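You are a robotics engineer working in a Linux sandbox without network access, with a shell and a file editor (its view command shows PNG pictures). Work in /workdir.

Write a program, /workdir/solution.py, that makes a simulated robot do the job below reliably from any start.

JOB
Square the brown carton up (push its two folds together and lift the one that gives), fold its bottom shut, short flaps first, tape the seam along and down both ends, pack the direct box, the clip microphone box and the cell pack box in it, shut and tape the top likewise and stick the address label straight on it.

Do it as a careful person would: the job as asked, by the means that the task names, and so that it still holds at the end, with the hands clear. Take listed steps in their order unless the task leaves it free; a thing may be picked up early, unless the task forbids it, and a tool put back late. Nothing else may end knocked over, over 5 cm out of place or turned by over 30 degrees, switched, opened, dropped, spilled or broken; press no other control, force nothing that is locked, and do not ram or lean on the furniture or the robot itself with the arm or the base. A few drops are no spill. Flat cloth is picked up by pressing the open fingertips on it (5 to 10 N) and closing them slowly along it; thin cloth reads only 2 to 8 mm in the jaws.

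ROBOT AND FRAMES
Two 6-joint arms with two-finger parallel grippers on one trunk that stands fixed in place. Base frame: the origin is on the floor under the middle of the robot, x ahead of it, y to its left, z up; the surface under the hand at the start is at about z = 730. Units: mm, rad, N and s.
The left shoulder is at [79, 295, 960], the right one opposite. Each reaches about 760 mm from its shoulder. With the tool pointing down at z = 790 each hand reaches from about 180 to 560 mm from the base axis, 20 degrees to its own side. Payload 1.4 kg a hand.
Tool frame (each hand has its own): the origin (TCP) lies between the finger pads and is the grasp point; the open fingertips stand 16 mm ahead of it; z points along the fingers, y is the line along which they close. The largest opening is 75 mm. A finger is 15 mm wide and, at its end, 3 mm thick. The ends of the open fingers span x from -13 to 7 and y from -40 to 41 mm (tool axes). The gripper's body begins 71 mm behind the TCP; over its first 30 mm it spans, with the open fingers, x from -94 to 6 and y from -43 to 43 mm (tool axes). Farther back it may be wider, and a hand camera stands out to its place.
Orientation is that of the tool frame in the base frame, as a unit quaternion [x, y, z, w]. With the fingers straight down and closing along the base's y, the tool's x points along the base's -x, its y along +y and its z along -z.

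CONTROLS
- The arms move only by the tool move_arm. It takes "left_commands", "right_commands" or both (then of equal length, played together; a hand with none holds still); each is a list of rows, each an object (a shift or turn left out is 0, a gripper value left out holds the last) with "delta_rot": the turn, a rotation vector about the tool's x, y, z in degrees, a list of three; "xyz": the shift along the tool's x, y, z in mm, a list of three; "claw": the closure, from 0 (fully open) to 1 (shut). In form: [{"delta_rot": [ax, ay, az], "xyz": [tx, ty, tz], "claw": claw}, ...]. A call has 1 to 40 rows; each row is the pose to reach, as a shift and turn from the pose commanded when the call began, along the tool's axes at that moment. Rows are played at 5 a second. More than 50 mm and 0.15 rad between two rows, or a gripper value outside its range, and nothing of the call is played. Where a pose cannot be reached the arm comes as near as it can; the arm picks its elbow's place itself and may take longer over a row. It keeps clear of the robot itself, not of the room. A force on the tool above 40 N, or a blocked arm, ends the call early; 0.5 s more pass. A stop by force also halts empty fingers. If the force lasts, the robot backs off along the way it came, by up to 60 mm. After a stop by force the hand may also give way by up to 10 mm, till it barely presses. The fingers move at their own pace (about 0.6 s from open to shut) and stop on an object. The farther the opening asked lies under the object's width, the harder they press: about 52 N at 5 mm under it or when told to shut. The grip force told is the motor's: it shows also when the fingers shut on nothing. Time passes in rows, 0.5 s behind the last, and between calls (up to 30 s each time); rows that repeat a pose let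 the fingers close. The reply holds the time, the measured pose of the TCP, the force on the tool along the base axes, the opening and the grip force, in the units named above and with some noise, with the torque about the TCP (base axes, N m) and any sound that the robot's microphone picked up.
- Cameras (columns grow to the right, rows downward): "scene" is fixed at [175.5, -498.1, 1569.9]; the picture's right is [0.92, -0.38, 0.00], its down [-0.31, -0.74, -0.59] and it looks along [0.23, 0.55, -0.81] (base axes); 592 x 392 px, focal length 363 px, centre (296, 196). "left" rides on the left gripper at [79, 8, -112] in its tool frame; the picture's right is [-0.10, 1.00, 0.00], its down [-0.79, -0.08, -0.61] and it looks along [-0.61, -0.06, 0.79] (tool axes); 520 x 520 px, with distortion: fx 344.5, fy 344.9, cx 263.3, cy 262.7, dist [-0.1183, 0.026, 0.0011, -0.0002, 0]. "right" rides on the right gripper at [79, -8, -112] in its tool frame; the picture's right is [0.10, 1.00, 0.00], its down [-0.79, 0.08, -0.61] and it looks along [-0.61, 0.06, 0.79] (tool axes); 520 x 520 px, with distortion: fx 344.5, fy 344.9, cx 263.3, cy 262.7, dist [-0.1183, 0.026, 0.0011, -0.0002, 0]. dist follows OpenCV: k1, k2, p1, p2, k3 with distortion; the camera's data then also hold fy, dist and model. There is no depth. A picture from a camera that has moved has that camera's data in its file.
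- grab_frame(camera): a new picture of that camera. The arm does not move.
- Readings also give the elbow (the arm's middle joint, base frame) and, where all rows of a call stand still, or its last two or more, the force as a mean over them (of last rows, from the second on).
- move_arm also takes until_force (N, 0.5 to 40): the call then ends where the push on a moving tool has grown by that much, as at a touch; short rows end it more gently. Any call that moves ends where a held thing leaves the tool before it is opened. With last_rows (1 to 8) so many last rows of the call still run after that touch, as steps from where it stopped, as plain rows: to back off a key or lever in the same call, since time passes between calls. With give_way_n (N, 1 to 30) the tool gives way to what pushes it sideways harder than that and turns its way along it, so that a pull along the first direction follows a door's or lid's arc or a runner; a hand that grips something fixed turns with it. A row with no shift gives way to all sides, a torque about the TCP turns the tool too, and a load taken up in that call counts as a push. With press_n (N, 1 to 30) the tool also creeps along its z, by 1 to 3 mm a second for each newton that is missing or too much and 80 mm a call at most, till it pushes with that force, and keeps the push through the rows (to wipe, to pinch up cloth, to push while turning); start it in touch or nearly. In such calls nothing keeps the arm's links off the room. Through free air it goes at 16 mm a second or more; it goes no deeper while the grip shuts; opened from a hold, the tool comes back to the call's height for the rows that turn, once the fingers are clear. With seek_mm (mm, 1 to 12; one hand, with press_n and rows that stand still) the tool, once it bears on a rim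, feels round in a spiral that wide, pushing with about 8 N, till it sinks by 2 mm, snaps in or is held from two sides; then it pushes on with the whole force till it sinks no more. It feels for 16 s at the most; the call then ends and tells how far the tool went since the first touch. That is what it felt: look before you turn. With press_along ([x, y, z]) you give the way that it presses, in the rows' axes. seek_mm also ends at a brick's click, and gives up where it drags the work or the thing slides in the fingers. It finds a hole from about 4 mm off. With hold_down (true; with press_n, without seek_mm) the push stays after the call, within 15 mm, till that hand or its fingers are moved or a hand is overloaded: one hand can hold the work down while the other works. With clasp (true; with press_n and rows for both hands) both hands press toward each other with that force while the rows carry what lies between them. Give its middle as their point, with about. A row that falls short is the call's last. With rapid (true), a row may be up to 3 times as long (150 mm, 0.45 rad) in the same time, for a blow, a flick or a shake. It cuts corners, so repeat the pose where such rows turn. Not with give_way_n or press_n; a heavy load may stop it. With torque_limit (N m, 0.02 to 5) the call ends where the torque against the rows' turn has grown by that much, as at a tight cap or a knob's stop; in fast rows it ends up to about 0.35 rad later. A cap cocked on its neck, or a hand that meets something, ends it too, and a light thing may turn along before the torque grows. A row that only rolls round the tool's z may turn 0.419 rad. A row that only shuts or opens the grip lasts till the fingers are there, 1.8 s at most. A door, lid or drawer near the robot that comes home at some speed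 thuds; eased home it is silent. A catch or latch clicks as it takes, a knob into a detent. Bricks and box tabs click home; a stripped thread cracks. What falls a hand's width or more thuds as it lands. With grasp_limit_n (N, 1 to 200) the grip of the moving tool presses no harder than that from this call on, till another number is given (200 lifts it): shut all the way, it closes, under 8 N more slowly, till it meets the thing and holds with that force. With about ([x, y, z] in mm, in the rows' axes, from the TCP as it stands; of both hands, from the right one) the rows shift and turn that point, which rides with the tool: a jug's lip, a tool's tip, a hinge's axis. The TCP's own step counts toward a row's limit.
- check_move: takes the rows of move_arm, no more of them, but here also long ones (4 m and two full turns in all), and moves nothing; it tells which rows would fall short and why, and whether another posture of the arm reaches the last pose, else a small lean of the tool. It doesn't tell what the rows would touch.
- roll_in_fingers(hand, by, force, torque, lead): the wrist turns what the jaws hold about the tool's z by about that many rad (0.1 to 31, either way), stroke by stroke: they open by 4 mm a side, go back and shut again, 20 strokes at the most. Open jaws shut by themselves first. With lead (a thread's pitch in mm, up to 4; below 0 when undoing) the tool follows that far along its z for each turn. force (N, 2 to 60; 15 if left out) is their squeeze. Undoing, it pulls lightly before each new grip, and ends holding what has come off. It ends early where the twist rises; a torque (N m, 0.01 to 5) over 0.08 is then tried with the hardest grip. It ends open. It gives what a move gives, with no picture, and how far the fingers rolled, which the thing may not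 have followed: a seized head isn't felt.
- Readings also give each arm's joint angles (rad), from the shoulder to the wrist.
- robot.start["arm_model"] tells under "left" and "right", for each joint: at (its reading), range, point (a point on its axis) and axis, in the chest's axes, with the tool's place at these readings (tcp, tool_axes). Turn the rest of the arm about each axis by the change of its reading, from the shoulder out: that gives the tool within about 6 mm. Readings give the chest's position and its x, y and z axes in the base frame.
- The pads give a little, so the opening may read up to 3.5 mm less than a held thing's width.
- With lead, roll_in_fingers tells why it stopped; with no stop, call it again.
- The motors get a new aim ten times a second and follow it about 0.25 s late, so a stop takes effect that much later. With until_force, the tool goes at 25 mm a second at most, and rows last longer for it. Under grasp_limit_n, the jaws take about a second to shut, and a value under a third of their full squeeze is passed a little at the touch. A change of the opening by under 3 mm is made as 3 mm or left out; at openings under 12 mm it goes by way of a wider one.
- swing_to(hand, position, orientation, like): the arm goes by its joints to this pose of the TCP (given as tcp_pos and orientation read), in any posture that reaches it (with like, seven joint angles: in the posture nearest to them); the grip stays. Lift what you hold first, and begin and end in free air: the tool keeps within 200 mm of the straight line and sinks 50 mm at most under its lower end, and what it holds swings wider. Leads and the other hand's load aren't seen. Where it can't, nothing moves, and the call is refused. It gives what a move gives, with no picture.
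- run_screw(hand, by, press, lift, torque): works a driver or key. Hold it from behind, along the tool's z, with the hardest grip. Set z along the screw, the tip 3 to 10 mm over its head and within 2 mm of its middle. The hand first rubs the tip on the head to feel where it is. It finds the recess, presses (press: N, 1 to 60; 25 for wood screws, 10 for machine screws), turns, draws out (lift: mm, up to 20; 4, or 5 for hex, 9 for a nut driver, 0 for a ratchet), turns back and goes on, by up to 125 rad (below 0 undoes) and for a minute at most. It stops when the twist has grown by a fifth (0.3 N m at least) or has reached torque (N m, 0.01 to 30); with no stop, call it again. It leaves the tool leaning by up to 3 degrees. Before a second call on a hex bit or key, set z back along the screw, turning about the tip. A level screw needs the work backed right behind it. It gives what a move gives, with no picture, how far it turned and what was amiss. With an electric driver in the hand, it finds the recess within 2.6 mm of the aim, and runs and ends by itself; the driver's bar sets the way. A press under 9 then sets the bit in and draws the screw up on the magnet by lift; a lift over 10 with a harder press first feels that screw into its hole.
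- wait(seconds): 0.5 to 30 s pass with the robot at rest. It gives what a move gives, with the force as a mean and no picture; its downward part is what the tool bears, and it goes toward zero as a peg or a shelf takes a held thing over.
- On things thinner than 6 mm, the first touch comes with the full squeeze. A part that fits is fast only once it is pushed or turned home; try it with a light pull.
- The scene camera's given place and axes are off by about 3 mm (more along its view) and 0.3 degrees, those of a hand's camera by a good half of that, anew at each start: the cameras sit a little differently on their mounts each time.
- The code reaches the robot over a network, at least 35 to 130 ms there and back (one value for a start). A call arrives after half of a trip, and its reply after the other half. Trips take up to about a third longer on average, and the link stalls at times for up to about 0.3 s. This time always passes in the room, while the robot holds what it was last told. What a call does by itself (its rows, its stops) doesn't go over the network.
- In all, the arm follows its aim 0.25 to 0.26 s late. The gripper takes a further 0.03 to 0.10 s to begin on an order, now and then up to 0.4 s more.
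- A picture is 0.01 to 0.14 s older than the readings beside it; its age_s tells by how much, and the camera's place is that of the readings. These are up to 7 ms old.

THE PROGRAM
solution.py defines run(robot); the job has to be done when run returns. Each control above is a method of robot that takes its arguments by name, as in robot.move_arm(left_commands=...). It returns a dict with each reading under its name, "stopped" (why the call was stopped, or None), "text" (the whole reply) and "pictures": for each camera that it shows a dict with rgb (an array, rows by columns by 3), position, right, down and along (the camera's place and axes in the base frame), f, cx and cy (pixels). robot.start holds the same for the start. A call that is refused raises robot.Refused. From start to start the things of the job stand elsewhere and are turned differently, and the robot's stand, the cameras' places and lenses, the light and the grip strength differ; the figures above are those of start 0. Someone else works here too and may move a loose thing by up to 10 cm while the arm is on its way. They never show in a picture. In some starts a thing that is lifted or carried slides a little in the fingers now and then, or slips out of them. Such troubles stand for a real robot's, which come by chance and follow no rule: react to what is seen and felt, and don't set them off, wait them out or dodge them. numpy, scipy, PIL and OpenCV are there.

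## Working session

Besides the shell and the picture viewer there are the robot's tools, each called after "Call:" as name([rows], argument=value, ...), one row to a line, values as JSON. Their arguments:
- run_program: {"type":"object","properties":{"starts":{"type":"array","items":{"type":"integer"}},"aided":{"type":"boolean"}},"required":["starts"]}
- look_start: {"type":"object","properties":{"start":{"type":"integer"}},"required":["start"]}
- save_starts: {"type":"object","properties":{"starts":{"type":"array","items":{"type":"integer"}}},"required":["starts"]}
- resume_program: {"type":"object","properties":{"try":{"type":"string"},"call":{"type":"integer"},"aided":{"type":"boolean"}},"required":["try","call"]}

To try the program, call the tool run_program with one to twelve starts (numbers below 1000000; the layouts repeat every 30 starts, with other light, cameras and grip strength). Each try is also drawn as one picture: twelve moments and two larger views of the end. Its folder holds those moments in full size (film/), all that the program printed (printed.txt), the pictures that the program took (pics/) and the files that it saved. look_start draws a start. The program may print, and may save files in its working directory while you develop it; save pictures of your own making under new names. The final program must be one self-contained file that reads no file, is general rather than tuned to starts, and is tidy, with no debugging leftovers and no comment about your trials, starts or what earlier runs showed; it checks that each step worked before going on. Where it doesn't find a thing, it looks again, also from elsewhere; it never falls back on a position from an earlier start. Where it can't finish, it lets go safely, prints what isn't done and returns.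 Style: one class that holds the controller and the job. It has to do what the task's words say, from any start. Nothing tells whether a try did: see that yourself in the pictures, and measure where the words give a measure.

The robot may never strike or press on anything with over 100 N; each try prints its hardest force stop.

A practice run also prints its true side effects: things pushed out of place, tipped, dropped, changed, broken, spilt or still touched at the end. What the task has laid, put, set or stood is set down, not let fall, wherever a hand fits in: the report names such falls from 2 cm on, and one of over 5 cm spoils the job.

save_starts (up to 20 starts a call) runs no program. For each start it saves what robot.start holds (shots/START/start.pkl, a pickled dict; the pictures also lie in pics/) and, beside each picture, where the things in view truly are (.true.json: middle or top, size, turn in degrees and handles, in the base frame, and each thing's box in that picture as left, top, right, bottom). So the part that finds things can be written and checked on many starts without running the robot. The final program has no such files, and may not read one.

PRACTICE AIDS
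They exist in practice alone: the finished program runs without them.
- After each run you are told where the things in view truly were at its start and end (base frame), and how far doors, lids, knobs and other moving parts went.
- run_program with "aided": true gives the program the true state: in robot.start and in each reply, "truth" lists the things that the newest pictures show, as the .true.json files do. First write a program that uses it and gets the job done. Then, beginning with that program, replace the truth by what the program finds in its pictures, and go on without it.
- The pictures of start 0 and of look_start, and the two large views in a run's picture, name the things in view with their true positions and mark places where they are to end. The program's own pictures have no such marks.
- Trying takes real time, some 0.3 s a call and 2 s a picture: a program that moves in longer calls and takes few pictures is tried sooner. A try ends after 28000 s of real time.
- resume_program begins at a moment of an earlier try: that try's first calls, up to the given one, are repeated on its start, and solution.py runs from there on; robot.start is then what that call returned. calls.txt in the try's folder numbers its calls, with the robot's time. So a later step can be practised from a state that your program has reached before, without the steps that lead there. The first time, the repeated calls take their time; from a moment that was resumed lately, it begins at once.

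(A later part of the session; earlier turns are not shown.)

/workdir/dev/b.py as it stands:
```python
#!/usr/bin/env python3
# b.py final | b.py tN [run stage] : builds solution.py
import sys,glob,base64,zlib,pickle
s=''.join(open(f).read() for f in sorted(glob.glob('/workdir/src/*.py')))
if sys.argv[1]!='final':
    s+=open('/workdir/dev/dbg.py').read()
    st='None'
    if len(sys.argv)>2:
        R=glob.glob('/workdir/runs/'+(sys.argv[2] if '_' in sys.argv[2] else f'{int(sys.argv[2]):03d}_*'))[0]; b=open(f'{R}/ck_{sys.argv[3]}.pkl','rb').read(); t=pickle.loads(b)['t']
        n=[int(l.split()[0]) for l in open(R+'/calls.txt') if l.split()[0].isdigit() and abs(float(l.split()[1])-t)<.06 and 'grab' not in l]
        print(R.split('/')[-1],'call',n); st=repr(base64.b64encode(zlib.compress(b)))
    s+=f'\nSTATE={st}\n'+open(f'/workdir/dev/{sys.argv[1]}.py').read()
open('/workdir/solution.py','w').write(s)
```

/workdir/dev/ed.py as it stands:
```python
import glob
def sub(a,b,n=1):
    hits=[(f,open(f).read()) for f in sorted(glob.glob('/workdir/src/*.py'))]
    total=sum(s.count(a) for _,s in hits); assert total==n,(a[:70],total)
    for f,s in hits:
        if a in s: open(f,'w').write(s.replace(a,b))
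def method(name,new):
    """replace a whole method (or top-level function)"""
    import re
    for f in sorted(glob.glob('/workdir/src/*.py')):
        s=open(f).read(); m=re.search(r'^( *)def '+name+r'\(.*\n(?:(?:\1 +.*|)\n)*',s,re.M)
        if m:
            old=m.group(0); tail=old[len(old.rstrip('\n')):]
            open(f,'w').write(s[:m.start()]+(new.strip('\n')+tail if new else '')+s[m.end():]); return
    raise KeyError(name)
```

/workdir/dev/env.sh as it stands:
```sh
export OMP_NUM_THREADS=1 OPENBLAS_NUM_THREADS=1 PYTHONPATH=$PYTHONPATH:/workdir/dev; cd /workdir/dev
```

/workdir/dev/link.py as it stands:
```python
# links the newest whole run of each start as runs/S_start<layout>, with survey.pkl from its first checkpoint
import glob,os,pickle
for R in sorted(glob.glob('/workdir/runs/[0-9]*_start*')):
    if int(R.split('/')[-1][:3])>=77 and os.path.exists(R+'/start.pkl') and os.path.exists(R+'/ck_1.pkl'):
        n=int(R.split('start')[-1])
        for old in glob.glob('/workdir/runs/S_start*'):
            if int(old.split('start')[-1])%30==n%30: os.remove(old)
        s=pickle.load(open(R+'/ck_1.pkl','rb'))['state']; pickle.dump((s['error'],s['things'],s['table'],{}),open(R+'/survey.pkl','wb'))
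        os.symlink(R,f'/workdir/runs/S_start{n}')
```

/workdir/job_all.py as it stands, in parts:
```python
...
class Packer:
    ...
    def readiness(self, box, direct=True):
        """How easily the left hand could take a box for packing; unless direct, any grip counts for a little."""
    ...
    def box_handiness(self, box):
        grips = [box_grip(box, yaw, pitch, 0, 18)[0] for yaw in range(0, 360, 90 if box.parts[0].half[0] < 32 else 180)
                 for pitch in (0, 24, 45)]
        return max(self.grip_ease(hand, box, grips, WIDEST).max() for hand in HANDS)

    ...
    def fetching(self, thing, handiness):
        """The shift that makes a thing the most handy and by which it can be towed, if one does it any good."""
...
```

```bash
cd /workdir; cat src/e_handling.py
```

```text
    # ------------------------------------------------------------------------------- taking and setting down

    def holding(self, hand, width):
        return abs(self.reply[hand + '_width'] - width) < 9 and self.reply[hand + '_gripper_force'] > 4

    def bearing_load(self, hand, pose, *loads):
        """The aim for a pose with the weight of what the hand holds, and further loads."""
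        thing = self.load(hand)
        if thing:
            p, R = compose(pose, thing.grip)
            loads += ((p + R @ thing.balance, thing.weight * UP),)
        return self.pushing(hand, pose, *loads) if loads else pose

    def check_grip(self, hand):
        """Looks whether the hand's load has slid between the pads, and if so measures how it lies now."""
        thing = self.load(hand)
        if not self.holding(hand, thing.girth):
            raise RuntimeError(f'the {thing.name} has left the hand')
        views, old = [self.picture(hand)], copy.copy(thing)
        self.fit([thing], views, (12, 6, 4), spread=(8, 2, 3, 1, 4, 3))
        if thing.match < 0.5:
            p, R = self.pose(hand)
            swings = [turn(R[:, 1] * np.radians(angle)) for angle in (0, -20, 20, -45, 45)]
            starts = [(p + swing @ (old.p + along * old.R[:, 0] - p), swing @ old.R)
                      for swing in swings for along in (0, -30, 30, 60, 90)]
            self.fit_best(thing, views + [self.picture('scene')], starts, spread=(20, 2, 12, 1, 10, 3))
        slid = np.linalg.norm(thing.p - old.p) > 4 or angle_between(thing.R, old.R) > 6
        if not slid or thing.match < 0.5 or thing.doubt > 12:
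            thing.p, thing.R, thing.grip = old.p, old.R, old.grip

    def take(self, hand, name, grip, girth, force):
        """Takes a thing from the table with a grip given in its frame, and lifts it."""
        thing, opening = self.things[name], opening_for(name, girth)

        def at(up):
            return shifted(compose((thing.p, thing.R), grip), up * UP)

        self.approach(name, lambda: {hand: at(60)}, {hand: opening})
        self.move({hand: at(22)}, hold=1)
        self.move({hand: shifted(at(0), self.settle(hand, at(22)))}, step=10, hold=1)
        self.grip(hand, 0, grasp_limit_n=force)
        lifts = at(12), at(LIFT)
        thing.holder, thing.girth, thing.origin = hand, girth, (thing.p, thing.R)
        self.homes.setdefault(name, thing.origin)
        measured = compose(invert(self.pose(hand)), thing.origin)[0]
        thing.grip = vec(measured[0], invert(grip)[0][1], measured[2]), invert(grip)[1]
        if not self.holding(hand, girth):
            raise RuntimeError(f'the fingers have missed the {name}')
        self.move({hand: [self.bearing_load(hand, pose) for pose in lifts]}, step=12, hold=2)
        self.check_grip(hand)
        if thing.grip[0][2] > measured[2] + 9:
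            self.release(hand, thing.origin)
            raise RuntimeError(f'the {name} has slid in the fingers')
        return thing

    def over(self, hand, place, up):
        """The tool's pose with its load so high over a place."""
        return shifted(compose(place, invert(self.load(hand).grip)), up * UP)

    def release(self, hand, place):
        """Lowers the hand's load onto the table, where it gets this pose, and leaves it."""
        thing, above = self.load(hand), self.over(hand, place, 60)
        self.move({hand: self.bearing_load(hand, self.over(hand, place, 12))}, step=15, hold=1)
        self.move({hand: self.over(hand, place, -1)}, step=5, hold=2)
        self.grip(hand, opening_for(thing.name, thing.girth))
        thing.holder, thing.p, thing.R = None, *place
        self.move({hand: above}, hold=1)
        self.glance(thing.name)

    def set_down(self, hand, place):
        self.travel(hand, self.bearing_load(hand, self.over(hand, place, LIFT)), hold=2)
        self.check_grip(hand)
        self.release(hand, place)

    def grip_ease(self, hand, thing, grips, opening):
        """For each grip, how easily a hand gets to a thing with it and away again."""
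        poses = [shifted(compose((thing.p, thing.R), grip), up * UP) for grip in grips for up in (0, 60)]
        flat = ('carton',) if self.things['carton'].shape[SHEAR] < 20 else ()
        ease = self.ease(hand, poses, opening, (thing.name, 'table', *flat))
        ground = [(p + hand_balls(hand, opening)[:12, :3] @ R.T)[:, 2].min() - TABLE - 20 for p, R in poses[::2]]
        return np.minimum(ease.reshape(-1, 2).min(1), ground)

    # -------------------------------------------------------------------------------------- clearing the way

    def packing_pose(self, name, c, Y, up):
        """The left tool's pose, and the box's, with a box so high over its place in the upright carton."""
        (x, y), offset, lean = PACKING[name]
        box = self.things[name]
        tilt = rx(np.interp(up, (95, 185), (0, -12))) @ ry(np.interp(up, (14, 185), (lean, 0)))
        place = c + Y @ vec(x, y, box.parts[0].half[2] - 45 + up), Y @ tilt @ rz(90)
        return compose(place, box_grip(box, 180, 0, offset, 11)[0]), place

    def packing_grips(self, box):
        return [box_grip(box, yaw, 0, PACKING[box.name][1], 11)[0] for yaw in (180, 0)]

    @contextmanager
    def supposing(self, **changes):
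        """Within this, the named things are thought replaced, or gone."""
        present = self.things
        self.things = {name: thing for name, thing in {**present, **changes}.items() if thing}
        try:
            yield
        finally:
            self.things = present

    def carton_for_packing(self):
        """The open carton where it is, or will be, while it is packed."""
        carton = self.things['carton']
        if self.turns == UPRIGHT and carton.shape[TOP:TOP + 2].min() < -15:
            return carton
        return self.posed_carton(UPRIGHT, *self.stations['pack'], np.r_[90, [90] * 4, -40, -40, 0, 0])

    def readiness(self, box, direct=True):
        """How easily the left hand could take a box for packing; unless direct, any grip counts for a little."""
        opening = 2 * box.parts[0].half[1] + 20
        with self.supposing(carton=self.carton_for_packing()):
            ease = self.grip_ease('left', box, self.packing_grips(box), opening).max()
            if ease < 9 and not direct:
                grips = [box_grip(box, yaw, pitch, 0, 18)[0] for yaw in (0, 180) for pitch in (0, 24, 45)]
                ease = max(ease, min(self.grip_ease('left', box, grips, opening).max(), 9))
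        return ease

    def transfer_plan(self, hand, box, places):
        """The best (worth, grip, girth, place) to take a box to one of some (worth, box) places with a hand."""
        yaws = range(0, 360, 90 if box.parts[0].half[0] < 32 else 180)
        grips = [box_grip(box, yaw, pitch, 0, 18) + (abs(pitch),)
                 for yaw in yaws for pitch in (0, 12, -12, 24, -24, 36, -36, 45, -45, 52, -52, 60, -60)]
        opening = min(WIDEST, max(girth for _, girth, _ in grips) + 20)
        start = self.grip_ease(hand, box, [grip for grip, _, _ in grips], opening)
        usable = [k for k in np.argsort(-start)[:8] if start[k] > -1]
        plans = []
        for worth, place in places[:40] if usable else []:
            for spin in yaws if len(yaws) == 2 else (0, 180):
                turned = copy.copy(place)
                turned.R = place.R @ rz(spin)
                end = self.grip_ease(hand, turned, [grips[k][0] for k in usable], opening)
                plans += [(min(start[k], there, 12) + worth - 0.05 * grips[k][2], *grips[k][:2], (turned.p, turned.R))
                          for k, there in zip(usable, end) if there > -1]
        return max(plans, key=lambda plan: plan[0], default=None)

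    def transfer(self, hand, name, plan):
        """Carries out a plan to move a box, and tells whether there was one."""
        if plan:
            self.take(hand, name, *plan[1:3], 25)
            self.set_down(hand, plan[3])
            if hand == 'right':
                self.rest(hand)
        return bool(plan)

    def parking_places(self, box, reserved, direct):
        """Places for a box that are out of the way and handy for packing, each with its worth, the best first."""
        places = self.free_places(box, reserved, range(230, 680, 30), range(140, 520, 30), range(0, 180, 30))
        places = sorted(places, key=lambda place: 0.02 * place[1].p[0] - min(place[0], 20))[:220]
        places = [(min(room, self.readiness(moved, direct), 20), moved) for room, moved in places]
        return sorted(places, key=lambda place: -place[0] - 0.02 * place[1].p[1])

    def room_to_pack(self, box, others, reserved):
        """Balls that fill the room for the next box and the hand on it, from which the other boxes have to keep."""
        if min(self.room_for(box, reserved), self.readiness(box)) < 6:
            with self.supposing(**dict.fromkeys(others)):
                places = self.parking_places(box, reserved, True)[:30]
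            box = max(places, default=(0, box), key=lambda place: place[0] + 0.2 * min(self.readiness(place[1]), 10))[1]
        grips, opening = self.packing_grips(box), 2 * box.parts[0].half[1] + 20
        with self.supposing(carton=self.carton_for_packing(), **dict.fromkeys(others)):
            p, R = compose((box.p, box.R), grips[self.grip_ease('left', box, grips, opening).argmax()])
        hand = hand_balls('left', opening)
        return np.vstack([np.c_[p + hand[:, :3] @ R.T, hand[:, 3]], self.load_balls(box, (box.p, box.R))])

    def box_handiness(self, box):
        grips = [box_grip(box, yaw, pitch, 0, 18)[0] for yaw in range(0, 360, 90 if box.parts[0].half[0] < 32 else 180)
                 for pitch in (0, 24, 45)]
        return max(self.grip_ease(hand, box, grips, WIDEST).max() for hand in HANDS)

    def park(self, name, reserved, urgent):
        """Moves a box if it should be and can be moved, and tells so; unless it is urgent, it may wait less handily."""
        box = self.things[name]
        state, places = min(self.room_for(box, reserved), self.readiness(box, urgent)), []
        if state > 5:
            return False
        for direct, least in [(True, state + 4)] if urgent else [(True, 5), (False, state + 4)]:
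            places = [place for place in self.parking_places(box, reserved, direct) if place[0] > least]
            if self.transfer('left', name, self.transfer_plan('left', box, places)):
                return True
        return bool(places) and self.transfer('right', name, self.relay_plan(box))

    def fetch_box(self, name):
        """Tows a box that no hand can grip to where one can, and tells whether it did."""
        box = self.things[name]
        shift = self.fetching(box, self.box_handiness) if self.box_handiness(box) < 0 else None
        if shift is not None:
            self.tow(name, shift)
        return shift is not None

    def park_boxes(self):
        """Moves the boxes that are in the way to the left, and the next one to be packed to where it is handy."""
        first, *others = [name for name in BOXES if name not in self.packed]
        reserved = self.reserved(self.stations if self.turns != UPRIGHT else ['pack'])
        wider = np.vstack([reserved, self.room_to_pack(self.things[first], others, reserved)])
        for _ in range(4 + 3 * len(others)):
            names = sorted([first] + others, key=lambda name: -self.things[name].p[1])
            if not (any(self.park(name, reserved if name == first else wider, name == first) for name in names)
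                    or any(self.fetch_box(name) for name in names)):
                return

    def relay_plan(self, box):
        """A plan for the right hand to bring a box to where the left one gets it well."""
        points = np.vstack([lattice(piece, 40) for piece in parts_of(self.things['carton'])])
        places = self.free_places(box, np.c_[points, np.full(len(points), 8)], range(280, 620, 40), range(-160, 240, 40),
                                  range(0, 180, 45))
        grips = [box_grip(box, yaw, pitch, 0, 18)[0] for yaw in (0, 180) for pitch in (0, 24)]
        places = [(min(room, self.grip_ease('left', moved, grips, WIDEST).max(), 12) - 0.01 * moved.p[1], moved)
                  for room, moved in places if room > 5 and np.linalg.norm(moved.p - box.p) > 50]
        return self.transfer_plan('right', box, sorted([p for p in places if p[0] > 4], key=lambda place: -place[0]))

    def carrying(self, place):
        """The ease of the best grip for carrying the gun to a place, and that grip."""
        gun, there = self.things['gun'], copy.copy(self.things['gun'])
        there.p, there.R = place
        ease = np.minimum(self.grip_ease('right', gun, GUN_CARRY, 66), self.grip_ease('right', there, GUN_CARRY, 66))
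        best = np.argmax(np.minimum(ease, 14) - 0.5 * np.arange(len(ease)))
        return ease[best], GUN_CARRY[best]

    def carry_gun(self, place):
        self.take('right', 'gun', self.carrying(place)[1], 22, 200)
        self.set_down('right', place)

    def gun_handiness(self, gun):
        return self.grip_ease('right', gun, GUN_CARRY, 66).max()

    def fetch_gun(self):
        """Tows the gun to where the right hand can grip it."""
        self.homes.setdefault('gun', (self.things['gun'].p, self.things['gun'].R))
        shift = self.fetching(self.things['gun'], self.gun_handiness)
        if shift is None:
            raise RuntimeError('the gun cannot be gripped')
        self.tow('gun', shift)

    def ready_gun(self):
        """Turns the gun to where the right hand can take it for work, clear of the carton's stations."""
        gun = self.things['gun']
        reserved = self.reserved(self.stations if self.things['carton'].shape[SHEAR] < 20 else ['tape'])

        def worth(room, placed):
            return min(room, self.grip_ease('right', placed, [GUN_WORK], 66)[0], 20)

        for _ in range(5):
            now = worth(self.room_for(gun, reserved), gun)
            if now > min(self.gun_worth - 6, 6):
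                return
            places = self.free_places(gun, reserved, range(300, 600, 30), range(-680, -330, 30), range(20, 120, 10))
            places = sorted([(worth(*place), place[1]) for place in places], key=lambda place: -place[0])[:60]
            self.gun_worth = places[0][0] if places else now
            places = [(min(value, self.carrying((placed.p, placed.R))[0] + 8), placed) for value, placed in places]
            value, best = max(places, default=(now, None),
                              key=lambda place: place[0] - 0.01 * np.linalg.norm(place[1].p - gun.p))
            if value > max(now, min(self.gun_worth - 6, 4)):
                self.carry_gun((best.p, best.R))
                self.rest('right')
                return
            if self.gun_worth > now + 6:
                self.fetch_gun()
        raise RuntimeError('there is no place for the gun')

    def return_gun(self):
        """Puts the gun back as it lay; where the grip does not reach that far, it is towed the last of the way."""
        p, R = self.homes['gun']
        places = [(p + short * unit(level(SHOULDER['right'] - p, 0)), R) for short in range(0, 161, 10)]
        for _ in range(7):
            gun = self.look('gun')
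            off, straight = np.linalg.norm(gun.p - p), angle_between(gun.R, R) < 15
            if straight and off < 25:
                return
            place = next((place for place in places if self.carrying(place)[0] > 0), None)
            if straight and off < (np.linalg.norm(place[0] - p) + 25 if place else 170):
                self.tow('gun', level(p - gun.p, 0))
            elif place:
                self.carry_gun(place)
            else:
                self.fetch_gun()
        raise RuntimeError('the gun is not back in its place')

    # ------------------------------------------------------------------------- sliding things under the fingertips

    def drag_way(self):
        """The poses through which the flat carton best gets past the other things to its squaring place."""
        (c, Y), (goal, heading) = self.frame(), self.stations['square']
        start, end = vec(*c[:2], 0), vec(*goal[:2], wrap(bearing(heading[:, 0]) - bearing(Y[:, 0])))
        rim = lattice(part((0, 0, 0), (121, 171, 0)), 30)
        rim = rim[(np.abs(rim[:, :2]) > (120, 170)).any(1)]
        obstacles, plans = self.obstacles(('table', 'carton')), []
        turning = [start[:2], (start + end)[:2] / 2]
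        turning += [end[:2] + by for by in itertools.product(range(-120, 61, 30), range(-90, 91, 45))]
        for place, shares in itertools.product(turning, ((0, 1), (0.5, 0.5))):
            stops = [start] + [vec(*place, share * end[2]) for share in shares] + [end]
            legs = [np.linalg.norm((b - a) * (1, 1, 3)) for a, b in zip(stops, stops[1:])]
            way = np.vstack([start] + [np.linspace(a, b, 1 + int(np.ceil(leg / 15)))[1:]
                                       for a, b, leg in zip(stops, stops[1:], legs)])
            middles, axes = np.c_[way[:, :2], np.full(len(way), TABLE + 10)], rz(way[:, 2]) @ Y
            rims = middles[:, None] + rim @ np.swapaxes(axes, 1, 2)
            room = np.minimum(gaps(np.concatenate([rims, 0 * rims[..., :1]], -1), obstacles),
                              self.on_table(middles[:, None]) - 60)
            plans.append((sum(legs) + (np.maximum(18 - room, 0) ** 2).sum() / 4, list(zip(middles, axes))))
        return min(plans, key=lambda plan: plan[0])[1]

    def drag_holds(self, way):
        """How easily the hands lead the flat carton along a way, and each one's spot on it, heading and roll."""
        Y, plans = way[len(way) // 2][1], []
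        for slant, shift in itertools.product((0, -20, 20, -40, 40), ((0, 0, 0), (-40, 0, 0), (0, 40, 0), (40, 0, 0))):
            holds, eases, postures = {}, [], {}
            for hand in HANDS:
                spot = np.clip((shift + rz(slant) @ vec(0, 90 * SIDE[hand], 0)) @ Y, (-100, -150, 0), (100, 150, 0))
                points = np.array([c + A @ spot for c, A in (way[0], way[len(way) // 2], way[-1])])
                points = np.vstack([points, points[::2] + 40 * UP])
                leans = list(itertools.product(-SIDE[hand] * vec(80, 60, 40, 20), (0, -40, 40)))
                ease = self.ease(hand, [on_top(point, *lean) for lean in leans for point in points], 0, ('table', 'carton'))
                ease = np.minimum(ease.reshape(len(leans), -1).min(1), 20) - 0.1 * np.arange(len(leans))
                holds[hand] = spot, *leans[ease.argmax()]
                postures[hand] = np.array([self.inverse(hand, on_top(point, *holds[hand][1:])) for point in points])
                eases += [ease.max(), self.on_table(points) - 10]
            if min(eases) > -10:
                eases.append(ball_gaps(*[self.balls(hand, postures[hand], 0) for hand in HANDS]).min() - 20)
            plans.append((min(eases) - 0.05 * (abs(slant) + np.abs(shift).sum()), holds))
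        return max(plans, key=lambda plan: plan[0])

    def drag(self, name, way, holds, force):
        """Presses fingertips on a thing and leads it along a way; a hold is a spot on it and the lean of the tool."""
        thing, last = self.things[name], len(way) - 1

        def aim(hand, k, push, up):
            point, before = (way[i][0] + way[i][1] @ holds[hand][0] for i in (k, max(k - 1, 0)))
            pull = 0.4 * (push + thing.weight) * (point - before) / max(np.linalg.norm(point - before), 2) * (push > 0)
            return self.pushing(hand, on_top(point + up * UP, *holds[hand][1:]), (point, pull - push * UP))

        def play(*stages, **options):
            self.move({hand: [aim(hand, *stage) for stage in stages] for hand in holds}, **options)

        self.gather({hand: aim(hand, 0, 0, 40) for hand in holds}, dict.fromkeys(holds, 0))
        before = points_of(thing)
        self.glance(name)
        if np.abs(points_of(thing) - before).mean() < 6:
            play((0, 0, 6), step=12)
            play((0, force, -1), step=4, hold=2)
            play(*[(k, force, -1) for k in range(len(way))], step=8, hold=2)
            thing.p, thing.R = compose(way[last], compose(invert(way[0]), (thing.p, thing.R)))
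            play((last, 0, 8), (last, 0, 40), step=12, hold=1)

    def towing(self, thing, shift):
        """How easily a hand slides a thing by a shift, the way of its top and that hand's hold."""
        top = level(thing.p + thing.R @ thing.balance, points_of(thing)[:, 2].max())
        points, plans = [top, top + shift, top + 40 * UP, top + shift + 40 * UP], []
        for hand in HANDS:
            headings = bearing(top - SHOULDER[hand]) + vec(0, -20, 20)
            leans = [(heading, roll, lean) for lean, roll in ((38, 0), (46, 0), (54, 50), (54, -50), (62, 75), (62, -75))
                     for heading in headings]
            ease = self.ease(hand, [on_top(point, *lean) for lean in leans for point in points], 0, [thing.name])
            ease = np.minimum(ease.reshape(len(leans), -1).min(1), 15) - 0.1 * np.arange(len(leans))
            plans.append((ease.max(), {hand: (np.zeros(3), *leans[ease.argmax()])}))
        ease, holds = max(plans, key=lambda plan: plan[0])
        return ease, [(top + share * shift, np.eye(3)) for share in np.linspace(0, 1, 6)], holds

    def tow(self, name, shift):
        thing = self.things[name]
        self.drag(name, *self.towing(thing, shift)[1:], 3 + 1.5 * thing.weight)
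        self.look(name)

    def fetching(self, thing, handiness):
        """The shift that makes a thing the most handy and by which it can be towed, if one does it any good."""
        points = np.vstack([lattice(piece, 30) for piece in parts_of(thing, hidden=True)])
        others, now, plans = self.obstacles(('table', thing.name)), handiness(thing), []

        def room(shift):
            return min(gaps(np.c_[points + shift, np.zeros(len(points))], others), self.on_table(points + shift) + 20)

        for length, angle in itertools.product((40, 80, 120), range(0, 360, 20)):
            moved, shift = copy.copy(thing), rz(angle) @ vec(length, 0, 0)
            moved.p = thing.p + shift
            if min(room(share * shift) for share in (0.3, 0.6, 1)) > min(room(0) - 1, 10):
                plans.append((min(handiness(moved), 14) - 0.02 * length, shift))
        plans = sorted([plan for plan in plans if plan[0] > now + 5], key=lambda plan: -plan[0])
        return next((shift for _, shift in plans if self.towing(thing, shift)[0] > -3), None)

    def move_flat_carton(self):
        """Drags the flat carton, stroke by stroke, till it lies well for squaring."""
        wanted = min(self.comfort('square', *self.stations['square']) - 4, 10)
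        for _ in range(10):
            self.look('carton')
            way = self.drag_way()
            if len(way) < 2 or self.comfort('square', *self.frame()) > wanted:
                return
            way = [pose for pose in way if angle_between(pose[1], way[0][1]) < 62]
            for count in (len(way), len(way) * 2 // 3, len(way) // 3):
                ease, holds = self.drag_holds(way[:max(count, 2)])
                if ease > 6:
                    break
            self.drag('carton', way[:max(count, 2)], holds, 3)
        raise RuntimeError('the flat carton does not come to its place')
```

```bash
cd /workdir; cat src/h_pack.py src/i_work.py src/z_run.py; cat dev/dry2.py
```

```text
    # ---------------------------------------------------------------------------------------------- packing

    def in_carton(self, name):
        """Whether the left hand's camera sees a box's colour in the open carton."""
        c, Y = self.frame()
        self.travel('left', shifted(self.packing_pose('direct box', c, Y, 185)[0], 20 * UP), hold=2)
        view = self.picture('left')
        opening = np.zeros_like(view.hidden)
        paint(opening, view, corners(part(c + 47 * UP, (66, 96, 1), Y)))
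        shown = tint(view, self.things[name].colour)[0][opening > view.hidden]
        return shown.mean() > 0.02

    def pack_box(self, name):
        box = self.things[name]
        grips, girth = self.packing_grips(box), 2 * box.parts[0].half[1]
        if self.grip_ease('left', box, grips, girth + 20).argmax():
            box.R = box.R @ rz(180)
        box = self.take('left', name, grips[0], girth, 18)

        def at(up):
            pose, place = self.packing_pose(name, *self.frame(), up)
            return place[0] - pose[1] @ box.grip[0], pose[1]

        self.approach('carton', lambda: {'left': self.bearing_load('left', at(185))}, {})
        self.check_grip('left')
        self.move({'left': [self.bearing_load('left', at(up)) for up in (140, 95)]})
        self.move({'left': self.bearing_load('left', at(14))}, step=15, hold=2)
        self.move({'left': at(6)}, step=5, hold=1)
        self.grip('left', girth + 6)
        self.packed.append(name)
        box.holder = None
        box.p, box.R = self.packing_pose(name, *self.frame(), 0)[1][0], self.frame()[1] @ rz(90)
        self.move({'left': at(35)}, step=15)
        if name == 'direct box':
            self.nudge(box)
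        self.move({'left': [at(up) for up in (95, 140, 185)]}, hold=1)
        if not self.in_carton(name):
            self.packed.remove(name)
            self.mislaid.add(name)
            raise RuntimeError(f'the {name} is not in the carton')

    def nudge(self, box):
        """Pushes the first box against the near wall of the carton."""
        c, Y = self.frame()

        def at(x, up, lean):
            return tip_at(c + Y @ vec(x, -5, up - 45), Y @ ry(lean) @ rx(-3) @ rz(-90) @ DOWN)

        self.grip('left', 0)
        self.move({'left': [at(28, 52, -10), at(28, 25, -10), at(-17, 25, 6)]}, step=10, hold=1)
        self.move({'left': at(0, 50, 0)}, step=15)
        box.p = level(c + Y @ vec(-44, PACKING[box.name][0][1], 0), box.p[2])

    def pack(self):
        self.review()
        for name in BOXES:
            if name not in self.packed:
                self.park_boxes()
                if self.things['carton'].shape[TOP:TOP + 2].min() > -15:
                    self.bring('pack')
                if self.things['carton'].shape[TOP:TOP + 2].max() > -15:
                    self.bend_flaps_out()
                self.pack_box(name)

    # -------------------------------------------------------------------------------------------- labelling

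    def label_pick(self, hold, depth, up):
        """The left tool's pose with its fingertips so far in from the free end of the label on the feeder."""
        feeder = self.things['feeder']
        end = LABEL_ON_FEEDER - vec(0, LABEL[0].half[1] - depth, -up)
        return tip_at(feeder.p + feeder.R @ end, feeder.R @ rz(180) @ label_axes(*hold))

    def label_lay(self, hold, y, up):
        c, Y = self.frame()
        return tip_at(c + Y @ vec(LABEL_ASIDE, y, 53 + up), Y @ label_axes(60, *hold[1:]))

    def label_hold(self):
        """The ease of the best way to pinch the label, and its pitch, skew and flip."""
        plans = []
        for hold in itertools.product((72, 80, 64, 56), range(-45, 46, 15), (0, 1)):
            pick = self.ease('left', [self.label_pick(hold, *at) for at in ((-25, 20), (13, 0), (-10, 80))], 26, ['feeder'])
            lay = self.ease('left', [self.label_lay(hold, *at) for at in ((31, 12), (30, 90), (80, 40))], 10, ['carton', *BOXES])
            ease = min(pick.min(), lay.min())
            plans.append((min(ease, 15) - 0.06 * abs(hold[1]) - 0.15 * abs(hold[0] - 72), ease, hold))
        return max(plans)[1:]

    def dab(self, y, force, up=0):
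        """The right hand's aim for pressing on the label."""
        c, Y = self.frame()
        point = c + Y @ vec(LABEL_ASIDE, y, 53 + up)
        return self.pushing('right', tip_at(point, Y @ ry(-10) @ rx(30) @ DOWN), (point, -force * UP))

    def label_on_feeder(self, cameras):
        views, R = [self.picture(camera) for camera in cameras], self.things['feeder'].R
        return self.label_share(views, R) - self.label_share(views, R @ rz(180)) > 0.45

    def pick_label(self):
        """Pinches the free end of the label and draws it off the feeder."""
        hold = self.hold = self.label_hold()[1]
        self.approach('feeder', lambda: {'left': self.label_pick(hold, -30, 25)}, {'left': 26})
        if not self.label_on_feeder(['scene', 'left']):
            raise RuntimeError('there is no label on the feeder')
        self.move({'left': self.label_pick(hold, -15, 0)}, hold=1)
        lead = self.settle('left', self.label_pick(hold, -15, 0))
        self.move({'left': shifted(self.label_pick(hold, 13, 0), lead)}, step=6, hold=2)
        self.grip('left', 0, grasp_limit_n=200)
        self.move({'left': [self.label_pick(hold, *at) for at in ((13, 15), (10, 45), (0, 70), (-10, 100))]}, step=5)
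        label = self.things['label'] = new_thing('label', 'pale', LABEL, 0)
        pinch = tip_at(np.zeros(3), label_axes(90, *hold[1:]))
        label.holder, label.grip = 'left', compose(invert(pinch), (vec(0, -32, 0), np.eye(3)))

    def lay_label(self):
        """Lays the label along the seam, and pins it with the right hand while the left one lets go."""
        def at(y, up, lead=0):
            return shifted(self.label_lay(self.hold, y, up), lead)

        self.approach('carton', lambda: {'left': at(30, 90)}, {})
        if self.label_on_feeder(['scene']):
            del self.things['label']
            raise RuntimeError('the label has stayed on the feeder')
        self.move({'left': at(31, 60)}, hold=1)
        lead = self.settle('left', at(31, 60))
        self.move({'left': at(31, 12, lead)}, step=5, hold=1)
        del self.things['label']
        self.labelled = True
        with self.keeping('left'):
            self.travel('right', self.dab(-60, 0, 60), 0)
        self.move({'right': self.dab(-25, 0, 12)})
        self.move({'right': self.dab(-25, 5)}, step=4, hold=2)
        self.move({'left': at(31, 14, lead)}, width={'left': 10}, hold=3)
        self.move({'left': [at(42, 14, lead), at(70, 20, lead), at(90, 60, lead)]}, step=5)
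        with self.keeping('right'):
            self.rest('left')
        self.move({'right': self.dab(-25, 0, 20)}, step=10)

    def label_on_carton(self):
        """The place and skew of the label on the carton's top, or None if there is none."""
        c, Y = self.frame()
        x, y = np.meshgrid(np.arange(-68.0, 69), np.arange(-98.0, 99))
        top = c + np.dstack([x, y, 0 * x + 53]) @ Y.T
        shown = np.array([self.shown(view, 'pale', top) for view in self.views_around(c + 53 * UP)])
        pale = (np.nansum(shown, 0) > 0.5 * np.isfinite(shown).sum(0)).astype(np.uint8)
        patches = cv2.findContours(cv2.morphologyEx(pale, cv2.MORPH_OPEN, np.ones((3, 3))), cv2.RETR_EXTERNAL,
                                   cv2.CHAIN_APPROX_SIMPLE)[0]
        patch = max(map(cv2.convexHull, patches), key=cv2.contourArea, default=None)
        if patch is None or cv2.contourArea(patch) < 2500:
            return None
        middle, _, angle = cv2.minAreaRect(patch)
        return vec(*middle) - (68, 98), wrap(angle, 90)

    def label(self):
        """Sticks the label on the carton and presses it down along its length."""
        self.rest('right')
        if not self.labelled:
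            if not self.load('left'):
                self.bring('tape')
                self.pick_label()
            self.lay_label()
        self.travel('right', self.dab(0, 0, 25), 0)
        for y in (0, 20, 38):
            self.move({'right': self.dab(y, 0, 20)})
            self.move({'right': self.dab(y, 5)}, step=5, hold=2)
            self.move({'right': self.dab(y, 0, 20)}, step=10)
        self.rest('right')
        found = self.label_on_carton()
        if found is None:
            self.labelled = False
            raise RuntimeError('the label is not on the carton')
        print(f'The label is {abs(found[1]):.0f} degrees off the line of the seam.')

    # ---------------------------------------------------------------------------------------------- the job

    def prepare(self):
        if not self.stations:
            self.choose_stations()
        self.ready_gun()
        self.park_boxes()

    def shut_bottom(self):
        self.turn_to(INVERTED)
        self.bring('tape')
        self.shut()

    def finish(self):
        self.let_go()
        self.return_gun()
        self.rest(*HANDS)

    def let_go(self):
        """Takes the hands away from the work and sets down what they hold, but for the sticky label."""
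        for hand in HANDS:
            self.anchor(hand)
            thing = self.load(hand)
            if thing and not self.holding(hand, thing.girth):
                self.grip(hand, opening_for(thing.name, thing.girth))
                thing.holder, thing.R = None, rz(bearing(thing.R[:, 0]))
                thing.p = level(thing.p, TABLE + thing.height)
                self.mislaid.add(thing.name)
            elif not thing and self.reply[hand + '_gripper_force'] > 4:
                self.grip(hand, self.reply[hand + '_width'] + 16)
            self.back_off(hand)
        for hand in HANDS:
            if self.load(hand) and self.load(hand).origin:
                self.set_down(hand, self.load(hand).origin)
            self.rest(hand)

    def recover(self):
        """Lets go after a mishap and finds out how things stand."""
        self.let_go()
        if 'carton' in self.things and self.stations:
            self.find_carton()
            for name in sorted(self.mislaid):
                self.find_fallen(name)
                self.mislaid.remove(name)
            self.review()

    def steps(self):
        return [('find the things', self.survey),
                ('make room', self.prepare),
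                ('square the carton', self.square),
                ('shut and tape the bottom', self.shut_bottom),
                ('turn the carton upright', lambda: self.turn_to(UPRIGHT)),
                ('pack the boxes', self.pack),
                ('shut and tape the top', self.shut),
                ('stick the label on', self.label)]

    def attempt(self, name, step):
        """Tries a step a few times; tells whether it got done."""
        for tried in range(8):
            try:
                if tried:
                    self.recover()
                step()
                return True
            except (RuntimeError, self.robot.Refused) as trouble:
                print(f'Trying to {name}: {trouble}.')
        return False

    def work(self):
        steps = self.steps()
        while steps and self.attempt(*steps[0]):
            steps.pop(0)
        if steps:
            self.attempt('let go', self.let_go)
        if 'gun' in self.homes and not self.attempt('put the tape gun back', self.finish):
            steps.append(('put the tape gun back', self.finish))
        if steps:
            print('Not done: ' + '; '.join(name for name, _ in steps) + '.')
        else:
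            print('The carton is packed, shut, taped and labelled.')


def run(robot):
    Packer(robot).work()
# kinematic dry run of the whole job from saved surveys: python3 dry2.py 'RUNGLOB' [-v]
from off import *
import traceback
V='-v' in sys.argv
STAGES='take set_down drag raise_fold overfold square tip_by_flap tip_by_clasp slide fold_short_flaps fold_long_flaps bend_flaps_out hold_flaps lay_tape tape pack_box pick_label lay_label label'.split()
def fmt(c,Y): return f"({c[0]:.0f},{c[1]:.0f},{bearing(Y[:,0]):.0f})"
class Dry(Packer):
    def joints(self,hand): return self.aim[hand] if hasattr(self,'worst') else super().joints(hand)
    def where(self): return next((f.name for f in traceback.extract_stack()[::-1] if f.name in STAGES),'-')
    def call(self,*a,**k):
        for t in self.things.values():
            if t.holder: t.p,t.R=compose(self.pose(t.holder),t.grip)
    def note(self,key,v): self.worst[key]=min(self.worst.get(key,99),v)
    def play(self,postures,width=None,hold=0,**o):
        w=self.where(); n=len(next(iter(postures.values())))
        Q={h:np.array(postures[h]) if h in postures else np.tile(self.aim[h],(n,1)) for h in HANDS}
        for h in postures:
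            self.aim[h]=postures[h][-1]
            if width and h in width: self.width[h]=float(np.atleast_1d(width[h])[-1])
            if traceback.extract_stack()[-2].name=='move':
                held=[t.name for t in self.things.values() if t.holder]
                skip=['table','carton',*self.packed]+(['feeder'] if w=='pick_label' else [])+([min([t for t in self.things.values() if t.name in('gun',*BOXES)],key=lambda t:np.linalg.norm(t.p-self.pose(h)[0])).name] if w in('take','set_down','drag') else [])
                cl=self.clearance(h,Q[h],skip); q=Q[h][cl.argmin()]; who=''
                if cl.min()<3:
                    B=self.balls(h,q); G={t.name[:3]:gaps(B,parts_of(t,True)) for t in self.things.values() if t.name not in skip and not t.holder}; G['plat']=gaps(B,PLATFORM); G['self']=cl.min()+.01; who=min(G,key=G.get)
                self.note(w+':'+h[0]+'c'+who,cl.min()+5)
        self.note(w+':arms',ball_gaps(self.balls('left',Q['left'],load=None),self.balls('right',Q['right'],load=None)).min()+ARMS)
        self.call()
    def posture(self,hand,pose):
        s=slack(self.inverse(hand,pose)); self.note(self.where()+":"+hand[0]+"s",s+6)
        return super().posture(hand,pose)
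    def glance(self,*a,**k): return True
    def review(self): pass
    def anchor(self,h): pass
    def back_off(self,h): pass
    def find_carton(self): pass
    def check_grip(self,hand): pass
    def in_carton(self,n): return True
    def label_on_feeder(self,c): return len(c)>1
    def label_on_carton(self): return 0,0
    def holding(self,*a): return True
    def heard(self,s,since): return s=='rip' or self.things['gun'].p[1]>self.frame()[0][1]+200
    def lagging(self,*a): return 0
    def seat_in_folds(self):
        self.approach('carton', lambda: {hand: at_fold(hand, *self.frame(), 10, 60) for hand in HANDS}, FOLD_WIDTH)
        self.move_both(lambda h:at_fold(h,*self.frame(),0,FOLD_HEIGHT[h]),()); self.edge={hand: Packer.spot(self,hand, FOLD_SPOT[hand]) for hand in HANDS}; return self.edge
    def spot(self,h,*a): return self.edge[h] if self.where()=='raise_fold' else super().spot(h,*a)
    def take(self,hand,name,*a): self.ops+=hand[0]+name[0]+name[1]+' '; return super().take(hand,name,*a)
    def slide(self,p): self.ops+='slide '; super().slide(p)
    def tip_by_flap(self,p): self.ops+='fork '; super().tip_by_flap(p)
    def drag(self,n,w,h,f): self.ops+='d'+(fmt(*w[-1]) if n=='carton' else list(h)[0][0]+n[:2]+str((w[-1][0]-w[0][0])[:2].round())); return super().drag(n,w,h,f)
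    def __getattr__(self,k): raise AttributeError(k)
ARMS=25
def one(R):
    class Rb: start=pickle.load(open(R+'/start.pkl','rb')); Refused=KeyError
    P=Dry(Rb); P.worst={}; P.ops=''; P.reply={**P.reply,'right_width':3,'left_width':3,'left_gripper_force':0,'right_gripper_force':0}
    P.error,P.things,P.table,T=pickle.load(open(R+'/survey.pkl','rb')); P.unseen=[part(P.table.p+P.table.R@vec(780,0,0),(100,1500,900),P.table.R)]
    upgrade(P); P.aim={h:P.resting(h) for h in HANDS}; t=time.process_time(); o=''
    for name,step in P.steps()[1:]+[('',P.finish)]:
        try: step()
        except RuntimeError as e: o=f" FAIL {e} {[f.name for f in traceback.extract_tb(e.__traceback__)[1:]]}"; break
    return f"{R.split('start')[-1]:>2} {time.process_time()-t:.0f}s "+' '.join(k[0]+fmt(*v) for k,v in P.stations.items())+' '+P.ops*V+' '.join(f'{k}{v:.0f}' for k,v in P.worst.items() if v<(8 if V else 0))+o
if __name__=='__main__':
    from multiprocessing import Pool
    RR=sorted([r for r in glob.glob('/workdir/runs/'+sys.argv[1]) if glob.glob(r+'/survey.pkl')],key=lambda r:int(r.split('start')[-1])%30)
    for o in (map(one,RR) if len(RR)==1 else Pool(2).imap(one,RR)): print(o,flush=True)
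```

```bash
. /workdir/dev/env.sh; python3 - <<'E'
from ed import *
sub("""        shift = self.fetching(box, self.box_handiness) if self.box_handiness(box) < 0 else None
""","""        stranded = max(self.box_handiness(box), self.readiness(box, False)) < 0
        shift = self.fetching(box, self.box_handiness) if stranded else None
""")
E
python3 link.py; ls ../runs | grep S_ | tr '\n' ' '; cd ..; python3 dev/b.py final; cd dev; timeout 570 python3 dry2.py 'S_*' -v
```

```text
S_start0 S_start12 S_start22 S_start33 S_start34 S_start35 S_start36 S_start38 S_start39 S_start40 S_start43 S_start44 S_start46 S_start47 S_start49 S_start51 S_start61 S_start62  0 17s t(405,-128,-5) p(416,45,0) s(440,-136,0) rgu lcl lce d(440,-136,0)fork rgu fork slide ldi lcl lce slide rgu rgu fold_long_flaps:ls6 lay_tape:rs4 lay_tape:rcfee-7
61 18s t(411,-134,-5) p(426,45,0) s(464,-160,-2) rgu lce lcl ldi d(434,-115,32)d(464,-160,-2)fork rgu fork slide ldi lcl lce slide rgu rgu fold_long_flaps:ls4
62 22s t(423,-116,-1) p(410,45,0) s(440,-106,4) rgu ldi lcl rce lce d(411,-147,93)d(430,-120,35)d(440,-106,4)fork rgu fork slide ldi lcl lce slide rgu rgu fold_long_flaps:ls1
33 17s t(417,-134,-5) p(432,45,0) s(464,-160,-2) rgu lcl ldi lce d(464,-160,-2)fork rgu fork slide ldi lcl lce slide rgu rgu fold_long_flaps:ls4
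34 22s t(417,-134,-5) p(432,45,0) s(440,-130,0) rgu ldi rce lce d(440,-130,-0)fork rgu fork slide ldi lcl lcl lce slide rgu rgu take:lcfee7 fold_long_flaps:ls3 lay_tape:rs7
35 18s t(428,-110,-1) p(410,45,0) s(440,-82,8) rgu ldi lce lcl d(440,-82,8)fork rgu fork slide ldi lcl lce slide rgu rgu fold_long_flaps:ls2
36 21s t(423,-122,-3) p(410,45,0) s(440,-100,6) rgu lce ldi d(440,-100,6)fork rgu fork slide ldi lcl lce slide rgu rgu fold_long_flaps:ls-9 lay_tape:rs8
38 17s t(423,-122,-1) p(410,45,0) s(483,-210,-0) rgu lce lcl rdi ldi fork rgu fork slide ldi lcl lce slide rgu rgu overfold:rs0 fold_long_flaps:ls3
39 18s t(423,-110,-1) p(416,45,0) s(474,-146,-3) rgu lcl ldi fork rgu fork slide ldi lcl lce lce slide rgu rgu fold_long_flaps:ls8
40 19s t(417,-116,-3) p(410,45,0) s(440,-106,4) rgu lcl ldi lce d(410,-196,14)d(440,-106,4)fork rgu fork slide ldi lcl lce slide rgu rgu fold_long_flaps:ls1 lay_tape:rs8
12 37s t(428,-110,3) p(387,51,2) s(398,-226,-12) rgu ldi lcl rce lce d(398,-226,-12)fork rgu fork slide ldi lcl lce slide rgu rgu square:lcfee1 lay_tape:rcfee8
43 19s t(422,-110,-1) p(432,45,0) s(474,-160,-2) rgu lcl lce ldi d(474,-160,-2)fork rgu fork slide ldi lcl lce  FAIL the left arm finds no free way ['pack', 'park_boxes', '<genexpr>', 'park', 'transfer', 'set_down', 'travel']
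44 21s t(428,-110,-1) p(416,15,0) s(387,-160,0) rgu lce d(387,-160,-0)fork rgu fork slide ldi lcl lce slide rgu rgu 
46 16s t(434,-122,-1) p(420,39,0) s(429,-157,-0) rgu ldi lcl lce fork rgu fork slide ldi lcl lce slide rgu rgu fold_long_flaps:ls1
47 19s t(422,-116,-1) p(422,33,0) s(387,-160,0) ldi lcl lce d(412,-186,25)d(387,-160,0)fork rgu fork slide ldi lcl lce slide rgu 
49 16s t(429,-122,-1) p(420,45,0) s(440,-130,0) rgu ldi lcl lce d(440,-130,0)fork rgu fork slide ldi lcl lce lce slide rgu rgu fold_long_flaps:ls4
51 21s t(423,-116,-1) p(426,45,0) s(446,-154,-4) rgu lcl ldi dlce[-40.  69.]lce d(446,-154,-4)fork rgu fork slide ldi lcl lce lce slide rgu rgu fold_long_flaps:ls5
22 27s t(440,-110,3) p(450,69,0) s(480,-154,2) drgu[-20.  35.]rgu rdi ldi rcl lcl rce lce d(523,-269,-11)d(480,-154,2)fork rgu fork slide ldi lcl dlcl[80.  0.]lcl dlcl[80.  0.]lcl dlcl[80.  0.]lcl lcl lce lce slide rgu rgu drgu[ 25. -17.]take:ls5 drag:ls-13 tip_by_flap:rs3 fold_long_flaps:ls-19 pack_box:ls-22
```

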